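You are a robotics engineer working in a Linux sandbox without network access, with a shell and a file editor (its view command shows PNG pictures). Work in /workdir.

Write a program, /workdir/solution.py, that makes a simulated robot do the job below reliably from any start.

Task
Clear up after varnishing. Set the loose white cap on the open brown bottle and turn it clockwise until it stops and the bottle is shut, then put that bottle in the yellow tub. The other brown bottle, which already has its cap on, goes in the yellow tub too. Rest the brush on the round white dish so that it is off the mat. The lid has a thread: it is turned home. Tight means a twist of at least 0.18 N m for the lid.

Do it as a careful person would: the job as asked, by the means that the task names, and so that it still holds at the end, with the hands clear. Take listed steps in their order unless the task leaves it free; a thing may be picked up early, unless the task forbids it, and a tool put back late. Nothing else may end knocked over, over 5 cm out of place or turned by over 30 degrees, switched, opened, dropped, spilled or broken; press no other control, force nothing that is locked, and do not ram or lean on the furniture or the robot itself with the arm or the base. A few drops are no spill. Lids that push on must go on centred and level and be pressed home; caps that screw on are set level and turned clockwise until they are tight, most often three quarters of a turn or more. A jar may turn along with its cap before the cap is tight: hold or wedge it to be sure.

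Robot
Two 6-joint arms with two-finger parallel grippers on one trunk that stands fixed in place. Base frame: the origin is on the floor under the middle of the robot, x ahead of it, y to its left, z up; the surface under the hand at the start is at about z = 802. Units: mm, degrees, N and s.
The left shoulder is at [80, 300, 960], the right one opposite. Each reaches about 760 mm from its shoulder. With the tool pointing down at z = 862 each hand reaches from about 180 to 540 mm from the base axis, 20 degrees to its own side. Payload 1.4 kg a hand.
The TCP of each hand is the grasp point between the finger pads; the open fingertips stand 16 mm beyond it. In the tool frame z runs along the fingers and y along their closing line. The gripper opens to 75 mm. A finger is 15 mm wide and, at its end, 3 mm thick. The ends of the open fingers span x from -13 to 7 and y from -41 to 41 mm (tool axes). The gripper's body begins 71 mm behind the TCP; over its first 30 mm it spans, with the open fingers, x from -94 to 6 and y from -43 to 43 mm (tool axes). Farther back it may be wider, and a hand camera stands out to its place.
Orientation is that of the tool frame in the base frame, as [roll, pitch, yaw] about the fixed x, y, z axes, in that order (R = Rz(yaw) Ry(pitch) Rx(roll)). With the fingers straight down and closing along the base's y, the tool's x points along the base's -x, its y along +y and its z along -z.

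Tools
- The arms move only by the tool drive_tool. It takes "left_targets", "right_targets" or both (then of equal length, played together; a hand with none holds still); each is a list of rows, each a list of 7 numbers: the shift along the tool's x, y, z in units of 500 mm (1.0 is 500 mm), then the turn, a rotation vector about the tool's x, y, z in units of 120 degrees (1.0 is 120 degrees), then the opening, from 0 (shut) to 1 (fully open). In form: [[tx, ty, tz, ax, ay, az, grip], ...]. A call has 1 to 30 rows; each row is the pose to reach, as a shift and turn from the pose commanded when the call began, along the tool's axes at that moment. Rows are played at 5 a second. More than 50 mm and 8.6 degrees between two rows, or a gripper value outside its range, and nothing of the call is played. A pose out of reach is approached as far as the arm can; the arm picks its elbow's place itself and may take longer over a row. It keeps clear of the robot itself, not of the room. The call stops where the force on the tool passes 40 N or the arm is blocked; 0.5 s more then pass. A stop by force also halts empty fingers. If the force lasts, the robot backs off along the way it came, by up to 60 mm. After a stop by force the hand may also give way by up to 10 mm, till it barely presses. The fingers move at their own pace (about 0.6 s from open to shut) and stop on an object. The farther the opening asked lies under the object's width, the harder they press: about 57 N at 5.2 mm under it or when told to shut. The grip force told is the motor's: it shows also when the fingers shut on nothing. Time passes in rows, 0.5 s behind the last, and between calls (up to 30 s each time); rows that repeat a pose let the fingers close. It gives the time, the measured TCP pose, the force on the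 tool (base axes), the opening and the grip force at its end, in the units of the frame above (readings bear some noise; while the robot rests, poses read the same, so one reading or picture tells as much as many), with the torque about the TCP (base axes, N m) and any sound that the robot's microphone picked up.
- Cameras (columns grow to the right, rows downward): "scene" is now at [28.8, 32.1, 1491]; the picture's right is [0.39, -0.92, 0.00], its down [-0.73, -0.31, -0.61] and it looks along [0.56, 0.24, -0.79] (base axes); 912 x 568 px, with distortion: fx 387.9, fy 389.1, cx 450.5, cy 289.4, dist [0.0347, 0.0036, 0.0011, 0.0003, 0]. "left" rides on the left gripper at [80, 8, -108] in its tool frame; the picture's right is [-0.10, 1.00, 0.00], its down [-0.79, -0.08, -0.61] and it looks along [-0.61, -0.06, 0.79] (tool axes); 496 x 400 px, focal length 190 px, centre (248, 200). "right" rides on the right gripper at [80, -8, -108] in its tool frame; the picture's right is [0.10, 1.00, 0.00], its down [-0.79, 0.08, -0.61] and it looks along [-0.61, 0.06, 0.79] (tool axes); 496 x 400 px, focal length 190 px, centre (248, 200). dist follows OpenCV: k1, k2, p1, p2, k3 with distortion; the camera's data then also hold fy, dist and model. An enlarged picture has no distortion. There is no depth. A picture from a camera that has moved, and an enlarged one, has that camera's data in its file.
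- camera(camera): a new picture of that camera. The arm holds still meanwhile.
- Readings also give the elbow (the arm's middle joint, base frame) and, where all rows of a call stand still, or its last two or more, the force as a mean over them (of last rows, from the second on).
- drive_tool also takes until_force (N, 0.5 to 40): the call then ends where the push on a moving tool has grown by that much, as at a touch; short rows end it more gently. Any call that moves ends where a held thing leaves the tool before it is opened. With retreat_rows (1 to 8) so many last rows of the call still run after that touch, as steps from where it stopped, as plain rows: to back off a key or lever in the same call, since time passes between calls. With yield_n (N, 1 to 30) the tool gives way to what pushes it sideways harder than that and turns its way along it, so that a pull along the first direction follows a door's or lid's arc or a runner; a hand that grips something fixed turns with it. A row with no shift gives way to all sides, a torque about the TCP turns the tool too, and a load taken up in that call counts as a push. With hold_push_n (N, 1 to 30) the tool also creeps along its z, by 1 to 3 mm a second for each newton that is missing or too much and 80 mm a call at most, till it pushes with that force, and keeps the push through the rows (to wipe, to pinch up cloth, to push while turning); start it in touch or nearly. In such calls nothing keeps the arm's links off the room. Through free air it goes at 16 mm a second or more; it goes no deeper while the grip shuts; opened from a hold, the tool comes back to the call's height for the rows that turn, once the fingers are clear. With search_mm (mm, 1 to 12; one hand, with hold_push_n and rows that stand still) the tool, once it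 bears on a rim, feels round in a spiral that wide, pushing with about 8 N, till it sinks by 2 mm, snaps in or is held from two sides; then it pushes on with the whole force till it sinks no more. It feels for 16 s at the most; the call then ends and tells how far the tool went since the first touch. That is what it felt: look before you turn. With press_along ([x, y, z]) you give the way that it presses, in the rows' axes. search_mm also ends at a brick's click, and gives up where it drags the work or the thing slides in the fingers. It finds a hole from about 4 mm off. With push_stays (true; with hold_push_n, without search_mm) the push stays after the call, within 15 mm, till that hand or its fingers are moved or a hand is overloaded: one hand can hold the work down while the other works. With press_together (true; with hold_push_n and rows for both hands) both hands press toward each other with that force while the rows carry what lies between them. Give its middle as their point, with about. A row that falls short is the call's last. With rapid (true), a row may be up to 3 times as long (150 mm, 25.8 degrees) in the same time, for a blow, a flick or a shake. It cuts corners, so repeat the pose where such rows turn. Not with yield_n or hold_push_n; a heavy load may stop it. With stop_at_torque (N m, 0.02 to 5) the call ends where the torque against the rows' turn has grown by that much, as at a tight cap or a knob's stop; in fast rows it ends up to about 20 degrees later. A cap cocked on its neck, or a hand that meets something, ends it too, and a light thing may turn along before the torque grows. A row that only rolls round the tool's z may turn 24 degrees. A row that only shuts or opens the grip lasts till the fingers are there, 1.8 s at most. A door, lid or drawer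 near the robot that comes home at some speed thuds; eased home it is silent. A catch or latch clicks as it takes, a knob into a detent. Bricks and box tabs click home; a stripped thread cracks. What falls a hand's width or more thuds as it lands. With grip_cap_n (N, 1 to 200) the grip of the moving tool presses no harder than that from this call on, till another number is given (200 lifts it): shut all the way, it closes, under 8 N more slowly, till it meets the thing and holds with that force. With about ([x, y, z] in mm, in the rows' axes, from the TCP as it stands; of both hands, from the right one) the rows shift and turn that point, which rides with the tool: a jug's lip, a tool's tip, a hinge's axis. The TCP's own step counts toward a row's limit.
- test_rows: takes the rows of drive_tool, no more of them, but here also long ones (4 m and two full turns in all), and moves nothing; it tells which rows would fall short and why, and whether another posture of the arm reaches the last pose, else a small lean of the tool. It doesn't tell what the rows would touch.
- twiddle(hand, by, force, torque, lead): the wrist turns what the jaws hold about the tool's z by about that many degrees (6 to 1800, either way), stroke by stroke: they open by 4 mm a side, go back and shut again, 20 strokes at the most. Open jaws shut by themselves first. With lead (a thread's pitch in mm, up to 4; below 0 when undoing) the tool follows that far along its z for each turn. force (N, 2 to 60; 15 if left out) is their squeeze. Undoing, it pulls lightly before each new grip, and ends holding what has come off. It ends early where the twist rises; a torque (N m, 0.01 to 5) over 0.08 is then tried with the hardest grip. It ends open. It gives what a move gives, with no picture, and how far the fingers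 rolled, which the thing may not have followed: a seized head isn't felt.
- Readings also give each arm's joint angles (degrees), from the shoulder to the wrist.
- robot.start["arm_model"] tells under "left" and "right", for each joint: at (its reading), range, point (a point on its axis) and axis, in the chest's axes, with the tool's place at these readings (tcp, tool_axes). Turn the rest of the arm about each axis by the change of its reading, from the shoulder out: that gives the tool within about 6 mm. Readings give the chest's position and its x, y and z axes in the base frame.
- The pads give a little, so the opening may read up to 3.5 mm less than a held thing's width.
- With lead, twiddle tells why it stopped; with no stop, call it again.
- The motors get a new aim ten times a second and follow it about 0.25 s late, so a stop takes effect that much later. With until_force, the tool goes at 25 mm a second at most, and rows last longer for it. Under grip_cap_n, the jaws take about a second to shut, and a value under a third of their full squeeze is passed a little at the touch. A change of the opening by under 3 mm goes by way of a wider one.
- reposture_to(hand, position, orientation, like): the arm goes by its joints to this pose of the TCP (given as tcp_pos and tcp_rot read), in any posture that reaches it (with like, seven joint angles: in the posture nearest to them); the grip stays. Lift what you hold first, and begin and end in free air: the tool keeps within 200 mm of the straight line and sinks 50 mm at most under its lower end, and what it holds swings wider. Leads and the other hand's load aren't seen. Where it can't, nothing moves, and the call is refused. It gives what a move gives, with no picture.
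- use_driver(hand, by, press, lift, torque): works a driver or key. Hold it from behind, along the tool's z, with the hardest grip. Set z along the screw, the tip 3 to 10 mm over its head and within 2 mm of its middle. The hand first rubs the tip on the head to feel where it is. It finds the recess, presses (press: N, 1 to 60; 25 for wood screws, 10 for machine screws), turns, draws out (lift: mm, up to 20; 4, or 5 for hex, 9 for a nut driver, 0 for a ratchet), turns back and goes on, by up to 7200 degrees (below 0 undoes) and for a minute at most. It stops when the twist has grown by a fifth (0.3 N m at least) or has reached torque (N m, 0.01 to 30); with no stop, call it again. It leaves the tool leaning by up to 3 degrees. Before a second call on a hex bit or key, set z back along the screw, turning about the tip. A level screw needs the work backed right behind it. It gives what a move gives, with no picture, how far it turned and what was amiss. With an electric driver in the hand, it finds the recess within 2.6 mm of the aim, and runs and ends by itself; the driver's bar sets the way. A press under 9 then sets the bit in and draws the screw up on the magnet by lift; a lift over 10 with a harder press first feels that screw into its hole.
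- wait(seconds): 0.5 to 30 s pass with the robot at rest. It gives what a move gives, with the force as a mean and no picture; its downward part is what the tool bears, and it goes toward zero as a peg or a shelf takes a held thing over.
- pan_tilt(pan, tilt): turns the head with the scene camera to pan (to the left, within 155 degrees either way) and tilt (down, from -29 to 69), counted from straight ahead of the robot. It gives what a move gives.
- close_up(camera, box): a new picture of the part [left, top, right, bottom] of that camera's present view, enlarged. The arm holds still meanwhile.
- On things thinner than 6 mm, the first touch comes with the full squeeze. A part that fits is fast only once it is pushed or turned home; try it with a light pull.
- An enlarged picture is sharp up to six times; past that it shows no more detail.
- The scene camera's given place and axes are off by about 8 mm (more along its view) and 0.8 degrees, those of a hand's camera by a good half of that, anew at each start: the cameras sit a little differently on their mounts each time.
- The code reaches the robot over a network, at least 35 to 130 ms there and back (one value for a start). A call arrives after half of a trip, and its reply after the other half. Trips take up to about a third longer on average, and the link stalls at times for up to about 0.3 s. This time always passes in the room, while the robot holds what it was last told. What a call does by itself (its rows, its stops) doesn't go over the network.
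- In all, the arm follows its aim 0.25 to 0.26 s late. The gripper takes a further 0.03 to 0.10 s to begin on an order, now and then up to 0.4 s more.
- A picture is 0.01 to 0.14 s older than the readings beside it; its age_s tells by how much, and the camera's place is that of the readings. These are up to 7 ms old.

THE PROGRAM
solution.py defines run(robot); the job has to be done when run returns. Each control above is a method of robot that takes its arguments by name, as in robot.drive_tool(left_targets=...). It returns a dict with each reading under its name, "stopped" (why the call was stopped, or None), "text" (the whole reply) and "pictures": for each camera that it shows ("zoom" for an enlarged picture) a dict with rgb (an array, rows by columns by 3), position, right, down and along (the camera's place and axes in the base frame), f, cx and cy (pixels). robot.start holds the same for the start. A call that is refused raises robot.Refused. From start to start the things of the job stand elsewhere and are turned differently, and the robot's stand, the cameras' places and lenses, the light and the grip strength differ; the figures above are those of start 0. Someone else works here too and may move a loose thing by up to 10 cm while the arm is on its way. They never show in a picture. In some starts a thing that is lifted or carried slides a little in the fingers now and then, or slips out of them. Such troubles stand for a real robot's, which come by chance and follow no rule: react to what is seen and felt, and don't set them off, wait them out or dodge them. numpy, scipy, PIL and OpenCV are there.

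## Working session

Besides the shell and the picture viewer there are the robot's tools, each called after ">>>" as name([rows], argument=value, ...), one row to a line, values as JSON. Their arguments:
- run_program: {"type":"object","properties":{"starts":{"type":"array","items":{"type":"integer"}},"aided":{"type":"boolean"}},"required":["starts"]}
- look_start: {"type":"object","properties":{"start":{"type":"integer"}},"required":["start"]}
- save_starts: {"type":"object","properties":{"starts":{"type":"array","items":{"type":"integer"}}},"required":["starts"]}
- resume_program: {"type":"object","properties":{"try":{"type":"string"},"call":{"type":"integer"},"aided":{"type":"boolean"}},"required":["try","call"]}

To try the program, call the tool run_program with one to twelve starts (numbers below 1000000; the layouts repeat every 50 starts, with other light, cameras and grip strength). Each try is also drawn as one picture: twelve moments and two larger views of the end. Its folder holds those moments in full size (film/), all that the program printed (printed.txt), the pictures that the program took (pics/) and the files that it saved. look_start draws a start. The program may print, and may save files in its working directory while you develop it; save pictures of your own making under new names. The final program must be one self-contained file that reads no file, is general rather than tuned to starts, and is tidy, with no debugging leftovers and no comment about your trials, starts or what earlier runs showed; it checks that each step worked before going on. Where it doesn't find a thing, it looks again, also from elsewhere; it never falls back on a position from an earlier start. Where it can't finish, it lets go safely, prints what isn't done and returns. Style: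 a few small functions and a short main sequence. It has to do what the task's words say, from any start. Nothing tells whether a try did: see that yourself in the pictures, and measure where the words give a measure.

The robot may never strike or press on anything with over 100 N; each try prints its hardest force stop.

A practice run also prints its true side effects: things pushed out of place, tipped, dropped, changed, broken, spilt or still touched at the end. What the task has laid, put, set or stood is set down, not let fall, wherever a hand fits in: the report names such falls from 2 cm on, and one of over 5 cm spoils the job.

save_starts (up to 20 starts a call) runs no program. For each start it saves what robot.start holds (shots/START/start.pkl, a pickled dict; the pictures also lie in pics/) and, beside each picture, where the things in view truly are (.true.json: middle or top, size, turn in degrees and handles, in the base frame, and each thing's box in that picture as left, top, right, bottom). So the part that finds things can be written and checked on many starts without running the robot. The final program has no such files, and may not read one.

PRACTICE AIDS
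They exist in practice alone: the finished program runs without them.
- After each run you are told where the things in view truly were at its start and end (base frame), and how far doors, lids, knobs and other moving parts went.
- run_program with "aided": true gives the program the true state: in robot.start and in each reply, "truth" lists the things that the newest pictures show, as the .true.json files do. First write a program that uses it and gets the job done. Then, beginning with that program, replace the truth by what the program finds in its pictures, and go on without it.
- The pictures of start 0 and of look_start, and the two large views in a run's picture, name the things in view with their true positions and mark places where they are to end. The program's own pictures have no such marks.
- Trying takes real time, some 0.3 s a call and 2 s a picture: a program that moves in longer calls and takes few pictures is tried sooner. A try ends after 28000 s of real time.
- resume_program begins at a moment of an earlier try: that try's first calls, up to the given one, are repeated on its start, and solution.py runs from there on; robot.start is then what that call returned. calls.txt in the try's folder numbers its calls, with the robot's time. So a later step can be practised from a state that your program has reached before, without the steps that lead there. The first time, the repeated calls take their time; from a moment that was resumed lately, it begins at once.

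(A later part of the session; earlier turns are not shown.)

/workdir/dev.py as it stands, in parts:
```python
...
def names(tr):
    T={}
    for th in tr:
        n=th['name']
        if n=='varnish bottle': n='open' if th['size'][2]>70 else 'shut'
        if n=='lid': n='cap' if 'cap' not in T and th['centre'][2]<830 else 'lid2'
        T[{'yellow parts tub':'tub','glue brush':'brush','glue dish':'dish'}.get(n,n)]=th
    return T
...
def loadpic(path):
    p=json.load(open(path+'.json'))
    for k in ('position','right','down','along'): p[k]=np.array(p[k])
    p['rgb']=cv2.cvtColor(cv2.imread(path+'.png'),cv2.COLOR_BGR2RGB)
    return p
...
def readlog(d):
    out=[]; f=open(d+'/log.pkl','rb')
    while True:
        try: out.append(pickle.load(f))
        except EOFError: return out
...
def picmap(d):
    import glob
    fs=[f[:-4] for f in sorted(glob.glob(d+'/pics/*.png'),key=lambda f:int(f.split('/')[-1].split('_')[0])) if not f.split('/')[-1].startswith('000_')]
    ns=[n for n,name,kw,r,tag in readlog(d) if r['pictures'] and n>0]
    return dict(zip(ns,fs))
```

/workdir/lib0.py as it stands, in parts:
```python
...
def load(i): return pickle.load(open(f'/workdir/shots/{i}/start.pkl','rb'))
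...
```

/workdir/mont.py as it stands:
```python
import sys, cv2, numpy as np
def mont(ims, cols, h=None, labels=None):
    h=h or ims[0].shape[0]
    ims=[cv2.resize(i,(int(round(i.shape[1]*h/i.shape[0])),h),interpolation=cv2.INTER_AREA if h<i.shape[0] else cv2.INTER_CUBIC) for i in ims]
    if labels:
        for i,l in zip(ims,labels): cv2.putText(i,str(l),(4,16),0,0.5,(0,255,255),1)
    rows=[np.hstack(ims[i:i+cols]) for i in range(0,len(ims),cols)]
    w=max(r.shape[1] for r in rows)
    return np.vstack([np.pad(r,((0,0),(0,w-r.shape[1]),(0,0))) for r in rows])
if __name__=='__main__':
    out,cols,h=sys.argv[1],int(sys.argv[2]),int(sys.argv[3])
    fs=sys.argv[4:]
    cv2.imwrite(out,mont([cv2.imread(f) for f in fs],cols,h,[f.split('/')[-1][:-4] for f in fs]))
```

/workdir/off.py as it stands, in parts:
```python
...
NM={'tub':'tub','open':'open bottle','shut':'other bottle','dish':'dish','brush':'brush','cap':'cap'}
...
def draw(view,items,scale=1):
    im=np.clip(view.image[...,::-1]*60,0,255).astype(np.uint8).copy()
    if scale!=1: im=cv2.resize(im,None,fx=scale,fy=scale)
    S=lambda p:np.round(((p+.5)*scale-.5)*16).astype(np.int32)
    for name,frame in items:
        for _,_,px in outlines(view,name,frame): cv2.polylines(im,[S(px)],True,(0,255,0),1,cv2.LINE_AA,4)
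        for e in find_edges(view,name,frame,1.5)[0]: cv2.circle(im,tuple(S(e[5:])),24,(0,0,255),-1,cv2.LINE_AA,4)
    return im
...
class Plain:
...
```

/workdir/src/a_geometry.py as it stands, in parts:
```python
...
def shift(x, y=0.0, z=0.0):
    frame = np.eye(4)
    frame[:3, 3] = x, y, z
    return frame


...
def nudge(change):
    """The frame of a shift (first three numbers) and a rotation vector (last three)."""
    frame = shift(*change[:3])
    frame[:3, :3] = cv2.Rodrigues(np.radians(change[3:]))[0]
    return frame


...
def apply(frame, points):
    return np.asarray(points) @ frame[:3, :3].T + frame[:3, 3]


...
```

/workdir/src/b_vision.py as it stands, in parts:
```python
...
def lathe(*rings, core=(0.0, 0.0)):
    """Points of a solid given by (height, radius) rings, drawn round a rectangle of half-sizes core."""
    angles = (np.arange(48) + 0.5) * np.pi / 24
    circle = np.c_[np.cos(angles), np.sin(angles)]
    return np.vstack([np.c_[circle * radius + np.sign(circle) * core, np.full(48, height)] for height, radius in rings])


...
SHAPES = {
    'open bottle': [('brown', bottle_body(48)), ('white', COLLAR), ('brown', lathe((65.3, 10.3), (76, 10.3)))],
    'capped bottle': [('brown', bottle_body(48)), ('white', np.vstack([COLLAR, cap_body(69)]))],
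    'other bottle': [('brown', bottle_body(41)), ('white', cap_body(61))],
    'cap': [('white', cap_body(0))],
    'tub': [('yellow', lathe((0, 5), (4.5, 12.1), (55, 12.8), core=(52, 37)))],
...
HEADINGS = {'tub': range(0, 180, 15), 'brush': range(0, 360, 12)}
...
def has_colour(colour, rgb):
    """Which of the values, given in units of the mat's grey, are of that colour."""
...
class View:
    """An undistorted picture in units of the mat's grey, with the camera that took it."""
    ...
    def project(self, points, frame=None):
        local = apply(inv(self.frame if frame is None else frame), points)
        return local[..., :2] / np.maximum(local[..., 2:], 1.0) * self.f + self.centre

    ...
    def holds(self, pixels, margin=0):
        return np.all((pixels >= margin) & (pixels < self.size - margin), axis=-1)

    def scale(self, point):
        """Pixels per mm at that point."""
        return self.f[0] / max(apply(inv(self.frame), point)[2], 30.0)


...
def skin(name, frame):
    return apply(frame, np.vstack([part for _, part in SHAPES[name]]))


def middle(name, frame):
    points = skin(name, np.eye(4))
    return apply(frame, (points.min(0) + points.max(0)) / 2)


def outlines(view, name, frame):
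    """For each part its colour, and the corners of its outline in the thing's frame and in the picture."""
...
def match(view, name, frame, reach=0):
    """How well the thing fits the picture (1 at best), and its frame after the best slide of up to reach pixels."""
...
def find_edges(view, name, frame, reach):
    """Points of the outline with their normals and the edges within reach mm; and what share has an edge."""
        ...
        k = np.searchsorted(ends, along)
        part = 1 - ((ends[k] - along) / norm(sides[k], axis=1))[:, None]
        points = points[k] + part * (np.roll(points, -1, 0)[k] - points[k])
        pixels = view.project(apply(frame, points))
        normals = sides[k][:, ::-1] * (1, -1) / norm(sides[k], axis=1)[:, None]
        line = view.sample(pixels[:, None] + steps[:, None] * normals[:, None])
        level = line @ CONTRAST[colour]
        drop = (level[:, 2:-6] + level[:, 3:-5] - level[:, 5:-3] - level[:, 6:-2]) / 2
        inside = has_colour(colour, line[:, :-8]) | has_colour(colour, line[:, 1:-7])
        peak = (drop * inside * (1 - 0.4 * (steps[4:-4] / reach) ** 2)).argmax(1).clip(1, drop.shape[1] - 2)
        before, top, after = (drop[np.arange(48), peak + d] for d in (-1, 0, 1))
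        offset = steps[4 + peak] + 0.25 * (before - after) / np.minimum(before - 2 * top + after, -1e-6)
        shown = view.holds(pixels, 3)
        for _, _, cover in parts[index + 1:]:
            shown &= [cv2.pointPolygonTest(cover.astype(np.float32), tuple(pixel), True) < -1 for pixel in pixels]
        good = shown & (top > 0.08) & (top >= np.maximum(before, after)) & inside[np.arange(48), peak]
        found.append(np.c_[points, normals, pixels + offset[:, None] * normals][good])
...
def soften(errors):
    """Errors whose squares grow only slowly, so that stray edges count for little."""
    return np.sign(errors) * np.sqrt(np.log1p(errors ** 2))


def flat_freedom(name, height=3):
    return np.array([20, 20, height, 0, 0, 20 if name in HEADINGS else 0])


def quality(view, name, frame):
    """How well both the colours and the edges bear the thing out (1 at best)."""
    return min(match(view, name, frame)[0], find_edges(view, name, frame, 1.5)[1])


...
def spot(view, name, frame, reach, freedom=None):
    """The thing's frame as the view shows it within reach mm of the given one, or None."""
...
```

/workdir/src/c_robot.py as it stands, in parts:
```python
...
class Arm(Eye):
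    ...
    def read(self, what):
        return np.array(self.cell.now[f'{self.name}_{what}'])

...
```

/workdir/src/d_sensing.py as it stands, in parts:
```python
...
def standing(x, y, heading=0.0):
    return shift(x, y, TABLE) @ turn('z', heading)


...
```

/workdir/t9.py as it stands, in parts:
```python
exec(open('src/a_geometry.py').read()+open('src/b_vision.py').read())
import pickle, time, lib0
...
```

View /workdir/v/a.png

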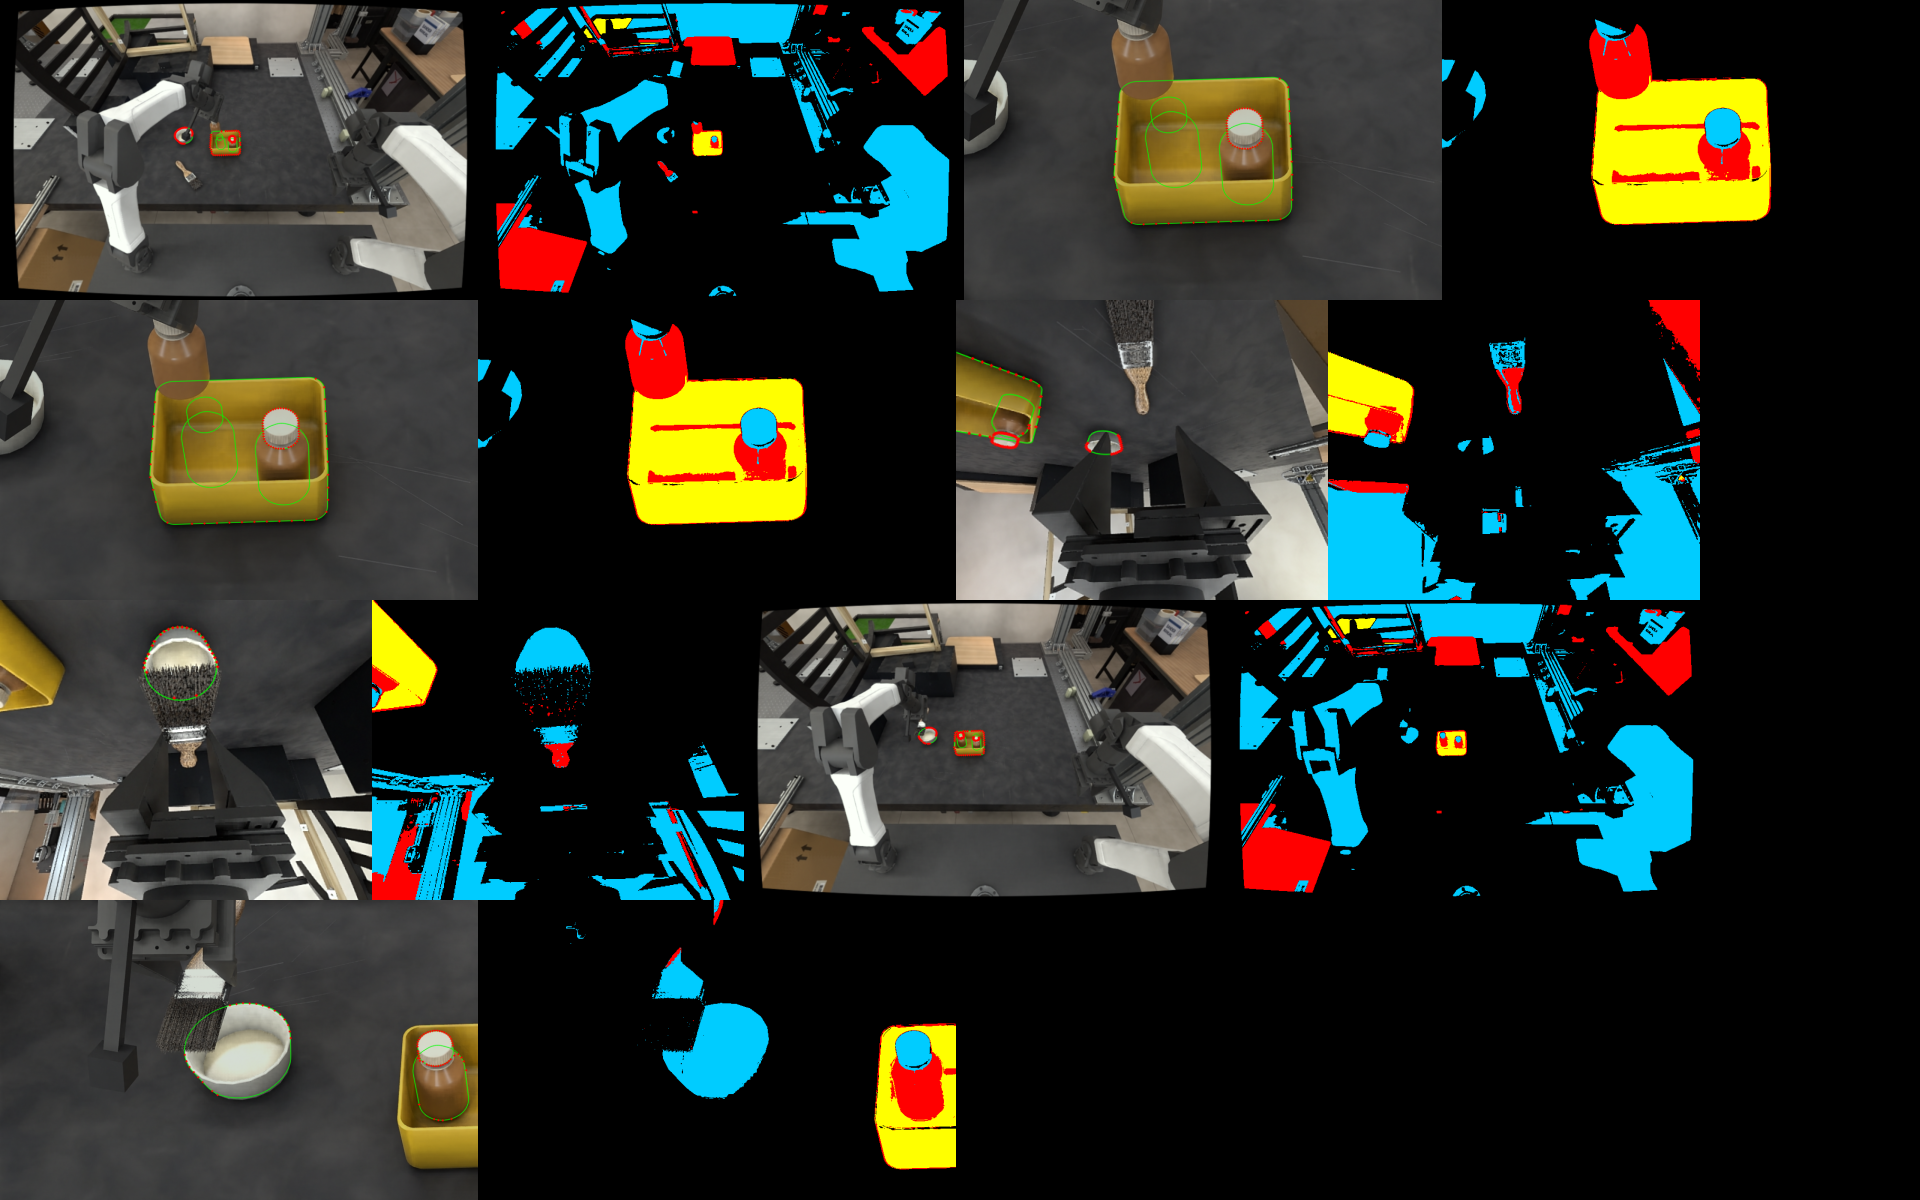

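```bash
cd /workdir && cat > t24.py <<'P'
exec(open('off.py').read())
import glob,os
# collect (view, name, frame) from all logged zooms with truth-free detection
data=[]
for d in sorted(glob.glob('runs/0*')):
    if not os.path.exists(d+'/log.pkl'): continue
    try: L=dev.readlog(d); pm=dev.picmap(d)
    except Exception as e: continue
    byn={x[0]:x for x in L}
    for n,f in pm.items():
        r=byn[n][3]
        if 'truth' not in r: continue
        v=View(dev.loadpic(f),Plain())
        for k,t in dev.names(r['truth']).items():
            if k not in NM or t['tilt']>2 or abs(t['foot_top_z'][0]-801)>1.5: continue
            name=NM[k]; fr=standing(*t['centre'][:2],t['yaw'] if name in HEADINGS else 0)
            if v.scale(middle(name,fr))<0.9 or not v.holds(v.project(middle(name,fr)),10): continue
            if apply(inv(v.frame),middle(name,fr))[2]<40: continue
            g=spot(v,name,fr,30,flat_freedom(name,15))
            if g is not None and v.holds(v.project(skin(name,g)),3).all() and match(v,name,g)[0]>0.8:
                data.append((f,name,g,quality(v,name,g),v.scale(middle(name,g))))
pickle.dump(data,open('v/shape.pkl','wb'))
for name in NM.values():
    x=[d for d in data if d[1]==name]; print(name,len(x),np.round([(d[3],d[4]) for d in x],2).tolist()[:30])
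P
time python3 t24.py
```

```text
tub 8 [[0.83, 2.65], [0.54, 2.41], [0.71, 2.27], [0.65, 3.02], [0.62, 3.02], [0.83, 2.49], [0.52, 2.12], [0.94, 2.49]]
open bottle 58 [[0.75, 0.93], [0.92, 0.95], [0.81, 0.96], [0.84, 1.03], [0.78, 0.99], [0.82, 0.94], [0.83, 0.94], [0.87, 0.91], [0.78, 0.99], [0.86, 1.0], [0.81, 1.0], [0.74, 0.97], [0.82, 0.89], [0.82, 0.99], [0.79, 0.95], [0.51, 0.99], [0.95, 5.85], [0.9, 0.91], [0.86, 1.08], [0.64, 0.97], [0.58, 0.96], [0.79, 1.03], [0.86, 1.08], [0.71, 1.09], [0.64, 1.11], [0.67, 1.03], [0.74, 0.92], [0.63, 0.9], [0.93, 5.58], [0.66, 0.82]]
other bottle 39 [[0.76, 1.05], [0.83, 0.92], [0.8, 0.94], [0.8, 0.98], [0.66, 0.96], [0.62, 0.87], [0.52, 0.93], [0.9, 5.52], [0.52, 1.03], [0.66, 0.88], [0.69, 0.94], [0.65, 0.94], [0.67, 1.01], [0.61, 0.88], [0.52, 0.96], [0.81, 5.2], [0.65, 2.56], [0.58, 1.02], [0.63, 0.88], [0.64, 1.02], [0.56, 1.06], [0.83, 4.92], [0.82, 4.92], [0.74, 3.59], [0.84, 3.59], [0.77, 3.6], [0.84, 3.59], [0.82, 3.33], [0.86, 3.33], [0.83, 3.33]]
dish 9 [[0.6, 3.51], [0.62, 3.36], [0.54, 2.1], [0.6, 2.91], [0.6, 3.02], [0.65, 2.97], [0.56, 3.03], [0.6, 2.36], [0.62, 2.36]]
brush 10 [[0.65, 2.51], [0.87, 2.62], [0.83, 2.43], [0.86, 3.88], [0.87, 3.85], [0.85, 3.83], [0.62, 2.53], [0.69, 2.52], [0.68, 3.27], [0.84, 3.36]]
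cap 18 [[0.79, 1.0], [0.52, 4.96], [0.75, 0.94], [0.62, 3.23], [0.6, 3.23], [0.62, 3.24], [0.71, 3.23], [0.73, 3.24], [0.83, 0.92], [0.9, 1.06], [0.98, 6.26], [0.88, 1.29], [0.73, 2.53], [0.75, 0.91], [0.85, 5.34], [0.62, 2.53], [0.85, 0.8], [0.79, 5.34]]
real	0m24.561s
user	0m24.240s
sys	0m0.539s
```

```bash
cd /workdir && cat > t25.py <<'P'
exec(open('off.py').read())
import mont
data=pickle.load(open('v/shape.pkl','rb'))
def sd(hull,pts):
    h=hull.astype(np.float32); return np.array([cv2.pointPolygonTest(h,(float(p[0]),float(p[1])),True) for p in pts])
def fit(name,make,p0,minscale=2,maxn=12):
    D=[d for d in data if d[1]==name and d[4]>minscale]
    D=D[::max(1,len(D)//maxn)]
    V=[View(dev.loadpic(d[0]),Plain()) for d in D]; F=[d[2] for d in D]; p=np.array(p0,float)
    for it,reach in enumerate((4,2,1.2)):
        SHAPES[name]=make(p)
        E=[]
        for v,f in zip(V,F):
            e=find_edges(v,name,f,reach)[0]
            parts=outlines(v,name,f); px=v.project(apply(f,e[:,:3]))
            k=np.argmin([np.abs(sd(h,px)) for _,_,h in parts],axis=0); E.append((e[:,5:],k))
        def res(x):
            SHAPES[name]=make(x[:len(p)]); out=[]
            for i,(v,f,(e,k)) in enumerate(zip(V,F,E)):
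                c=x[len(p)+6*i:][:6]; g=shift(*c[:3])@f@nudge(np.r_[0,0,0,c[3:]]); s=v.scale(middle(name,g))
                for j,(_,_,h) in enumerate(outlines(v,name,g)): out.append(soften(sd(h,e[k==j])/s/0.25))
                out.append(c/[10,10,10,1,1,1])
            return np.concatenate(out+[(x[:len(p)]-p0)/3])
        x0=np.r_[p,np.zeros(6*len(V))]
        def jac(x):
            r=res(x); J=np.zeros((len(r),len(x)))
            for i in range(len(x)):
                y=x.copy(); y[i]+=0.05; J[:,i]=(res(y)-r)/0.05
            return J
        x=least_squares(res,x0,jac,max_nfev=8).x; p=x[:len(p)]
        F=[shift(*x[len(p)+6*i:][:3])@f@nudge(np.r_[0,0,0,x[len(p)+6*i+3:][:3]]) for i,f in enumerate(F)]
        SHAPES[name]=make(p)
        print(name,p,[round(find_edges(v,name,f,1.5)[1],2) for v,f in zip(V,F)])
    return [draw(v,[(name,f)]) for v,f in zip(V,F)]
ims=fit('dish',lambda p:[('white',lathe((0,p[0]),(4,p[1]),(14,p[2]),(p[3],42),(29,p[4])))],[34,37,39.2,28,41])
cv2.imwrite('v/a.png',mont.mont(ims[:8],4,380))
fit('tub',lambda p:[('yellow',lathe((0,p[0]),(4.5,p[1]),(p[3],p[2]),(55,p[4]),core=(65-p[2],50-p[2])))],[5,12.1,13,54,12.5])
P
time python3 t25.py
```

```text
dish [34.   37.22 39.2  28.31 41.19] [np.float64(0.62), np.float64(0.62), np.float64(0.52), np.float64(0.6), np.float64(0.67), np.float64(0.65), np.float64(0.62), np.float64(0.62), np.float64(0.65)]
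dish [34.   37.16 39.28 28.43 41.15] [np.float64(0.62), np.float64(0.65), np.float64(0.56), np.float64(0.62), np.float64(0.67), np.float64(0.65), np.float64(0.65), np.float64(0.65), np.float64(0.65)]
dish [34.   37.15 39.32 28.43 41.07] [np.float64(0.65), np.float64(0.6), np.float64(0.58), np.float64(0.62), np.float64(0.65), np.float64(0.62), np.float64(0.6), np.float64(0.65), np.float64(0.62)]
tub [ 5.   13.29 13.19 53.55 11.73] [np.float64(0.94), np.float64(0.71), np.float64(0.73), np.float64(0.75), np.float64(0.73), np.float64(0.88), np.float64(0.44), np.float64(0.94)]
tub [ 5.   13.49 13.33 53.28 11.51] [np.float64(0.9), np.float64(0.71), np.float64(0.75), np.float64(0.67), np.float64(0.71), np.float64(0.96), np.float64(0.54), np.float64(0.9)]
tub [ 5.   13.55 13.38 53.24 11.61] [np.float64(0.98), np.float64(0.73), np.float64(0.75), np.float64(0.75), np.float64(0.73), np.float64(0.94), np.float64(0.44), np.float64(0.92)]
real	0m4.436s
user	0m6.441s
sys	0m0.280s
```

View /workdir/v/a.png

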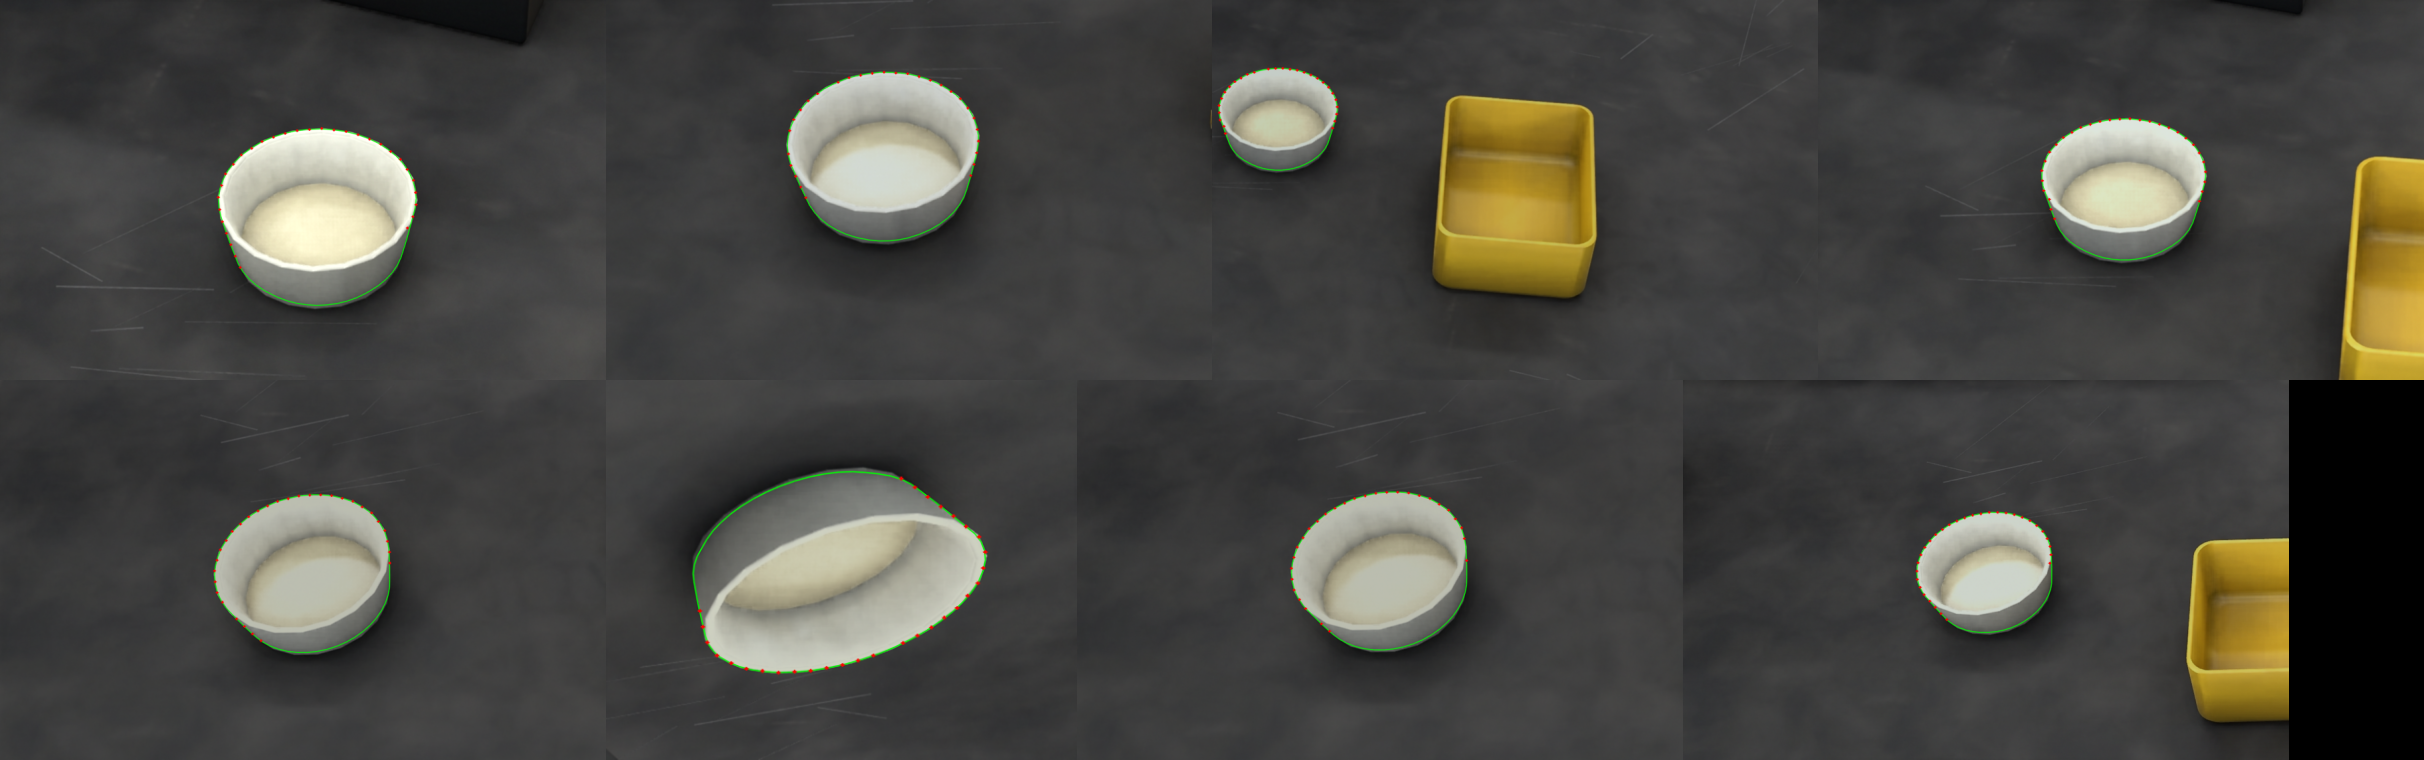

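```bash
cd /workdir && python3 - <<'P'
s=open('src/b_vision.py').read()
s=s.replace("inside = has_colour(colour, line[:, :-8]) | has_colour(colour, line[:, 1:-7])","inside = has_colour(colour, 1.5 * line[:, :-8]) | has_colour(colour, 1.5 * line[:, 1:-7])")
open('src/b_vision.py','w').write(s)
s=open('t25.py').read()
s=s.replace("[round(find_edges(v,name,f,1.5)[1],2) for v,f in zip(V,F)]","np.array([find_edges(v,name,f,1.5)[1] for v,f in zip(V,F)])")
s=s.replace("cv2.imwrite('v/a.png',mont.mont(ims[:8],4,380))\n","")
s+='''
def body(p,s): return lathe((0,p[0]),(2,p[1]),(s,p[1]),(s+3,p[2]),(s+6,p[3]),(s+15,p[4]))
i2=fit('open bottle',lambda p:[('brown',body(p,p[5])),('white',lathe((p[6],p[7]),(p[8],p[7]))),('brown',lathe((p[8],p[9]),(76,p[9])))],[18,19.9,19.4,18.3,11.5,48,64,13.2,65.3,10.3],2,24)
i3=fit('other bottle',lambda p:[('brown',body(p,p[5])),('white',lathe((p[6],p[7]),(71,p[7]),(72,p[8])))],[18,19.9,19.4,18.3,11.5,41,61,12.9,12])
i4=fit('cap',lambda p:[('white',lathe((0,12.9),(p[0],12.9),(p[1],p[2])))],[10,11,12])
def crop(im):
    y,x=np.nonzero((im[...,1]==255)&(im[...,0]<30)); h=int(max(np.ptp(x),np.ptp(y))*.6); cx,cy=int((x.min()+x.max())/2),int((y.min()+y.max())/2)
    return cv2.getRectSubPix(im,(2*h,2*h),(cx,cy))
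cv2.imwrite('v/a.png',mont.mont([crop(i) for i in ims[5:7]+i2[::3]+i3[::3]+i4[::3]][:18],6,300))
'''
open('t25.py','w').write(s)
P
time python3 t25.py
```

```text
dish [36.07 37.23 39.2  28.22 41.21] [0.96 0.98 0.96 1.   0.94 0.94 0.94 0.92 0.92]
dish [36.17 37.24 39.32 28.11 41.06] [1.   0.98 0.92 1.   0.96 0.94 0.98 0.88 0.92]
dish [36.19 37.24 39.37 28.09 40.99] [0.96 0.92 0.94 0.96 1.   0.94 0.94 0.9  0.94]
tub [ 5.   13.29 13.19 53.55 11.73] [0.94 0.71 0.73 0.75 0.73 0.88 0.44 0.94]
tub [ 5.   13.49 13.33 53.28 11.51] [0.9  0.71 0.75 0.67 0.71 0.96 0.54 0.9 ]
tub [ 5.   13.55 13.38 53.24 11.61] [0.98 0.73 0.75 0.75 0.73 0.94 0.44 0.92]
open bottle [18.   20.24 19.59 18.17 11.5  46.94 63.41 13.04 65.03 10.04] [0.98 0.98 0.97 0.98 0.99 0.97 0.98 0.96 0.93 0.98 0.74 0.75 0.98 0.87 0.98 0.93]
open bottle [18.   20.27 19.68 18.23 11.5  46.82 63.39 13.07 65.02 10.06] [0.99 0.98 0.97 0.99 0.98 0.94 0.98 0.97 0.98 0.98 0.73 0.73 0.98 0.92 0.99 0.91]
open bottle [18.   20.29 19.71 18.26 11.5  46.81 63.38 13.08 65.01 10.08] [0.98 0.98 1.   0.99 0.96 0.95 0.97 0.98 0.9  0.97 0.76 0.77 0.97 0.93 0.99 0.9 ]
other bottle [20.2  20.96 20.48 18.68 11.2  38.93 59.87 13.74 12.63] [0.91 0.97 0.93 0.93 0.94 0.93 0.93 0.97 0.97 0.93 0.95 0.93 0.81 0.95 0.94 0.92 0.89 0.93]
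other bottle [20.43 21.03 20.61 18.87 11.71 38.72 59.6  13.8  12.6 ] [0.91 0.93 0.93 0.93 0.91 0.98 0.94 0.98 0.95 0.95 0.94 0.94 0.8  0.99 0.94 0.91 0.93 0.94]
other bottle [20.64 21.11 20.63 18.94 11.83 38.74 59.82 13.84 12.87] [0.94 0.93 0.9  0.92 0.94 0.97 0.95 0.94 0.91 0.94 0.93 0.91 0.81 1.   0.94 0.85 0.87 0.96]
cap [ 9.24 10.02 12.7 ] [1.   0.94 0.94 0.96 0.85 0.92 1.   1.   1.   1.   0.98]
cap [ 8.73  9.83 12.68] [0.98 0.94 0.94 0.92 0.9  0.92 1.   0.96 0.98 1.   0.98]
cap [ 8.45  9.7  12.69] [0.98 0.94 0.94 0.94 0.88 0.94 1.   0.98 1.   1.   1.  ]Traceback (most recent call last):
  File "/workdir/t25.py", line 45, in <module>
    cv2.imwrite('v/a.png',mont.mont([crop(i) for i in ims[5:7]+i2[::3]+i3[::3]+i4[::3]][:18],6,300))
                                     ~~~~^^^
  File "/workdir/t25.py", line 43, in crop
    y,x=np.nonzero((im[...,1]==255)&(im[...,0]<30)); h=int(max(np.ptp(x),np.ptp(y))*.6); cx,cy=int((x.min()+x.max())/2),int((y.min()+y.max())/2)
                                                               ~~~~~~^^^
    return _methods._ptp(a, axis=axis, out=out, **kwargs)
           ~~~~~~~~~~~~~^^^^^^^^^^^^^^^^^^^^^^^^^^^^^^^^^
    umr_maximum(a, axis, None, out, keepdims),
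    ~~~~~~~~~~~^^^^^^^^^^^^^^^^^^^^^^^^^^^^^^
ValueError: zero-size array to reduction operation maximum which has no identity

real	0m36.418s
user	0m43.478s
sys	0m0.360s
```

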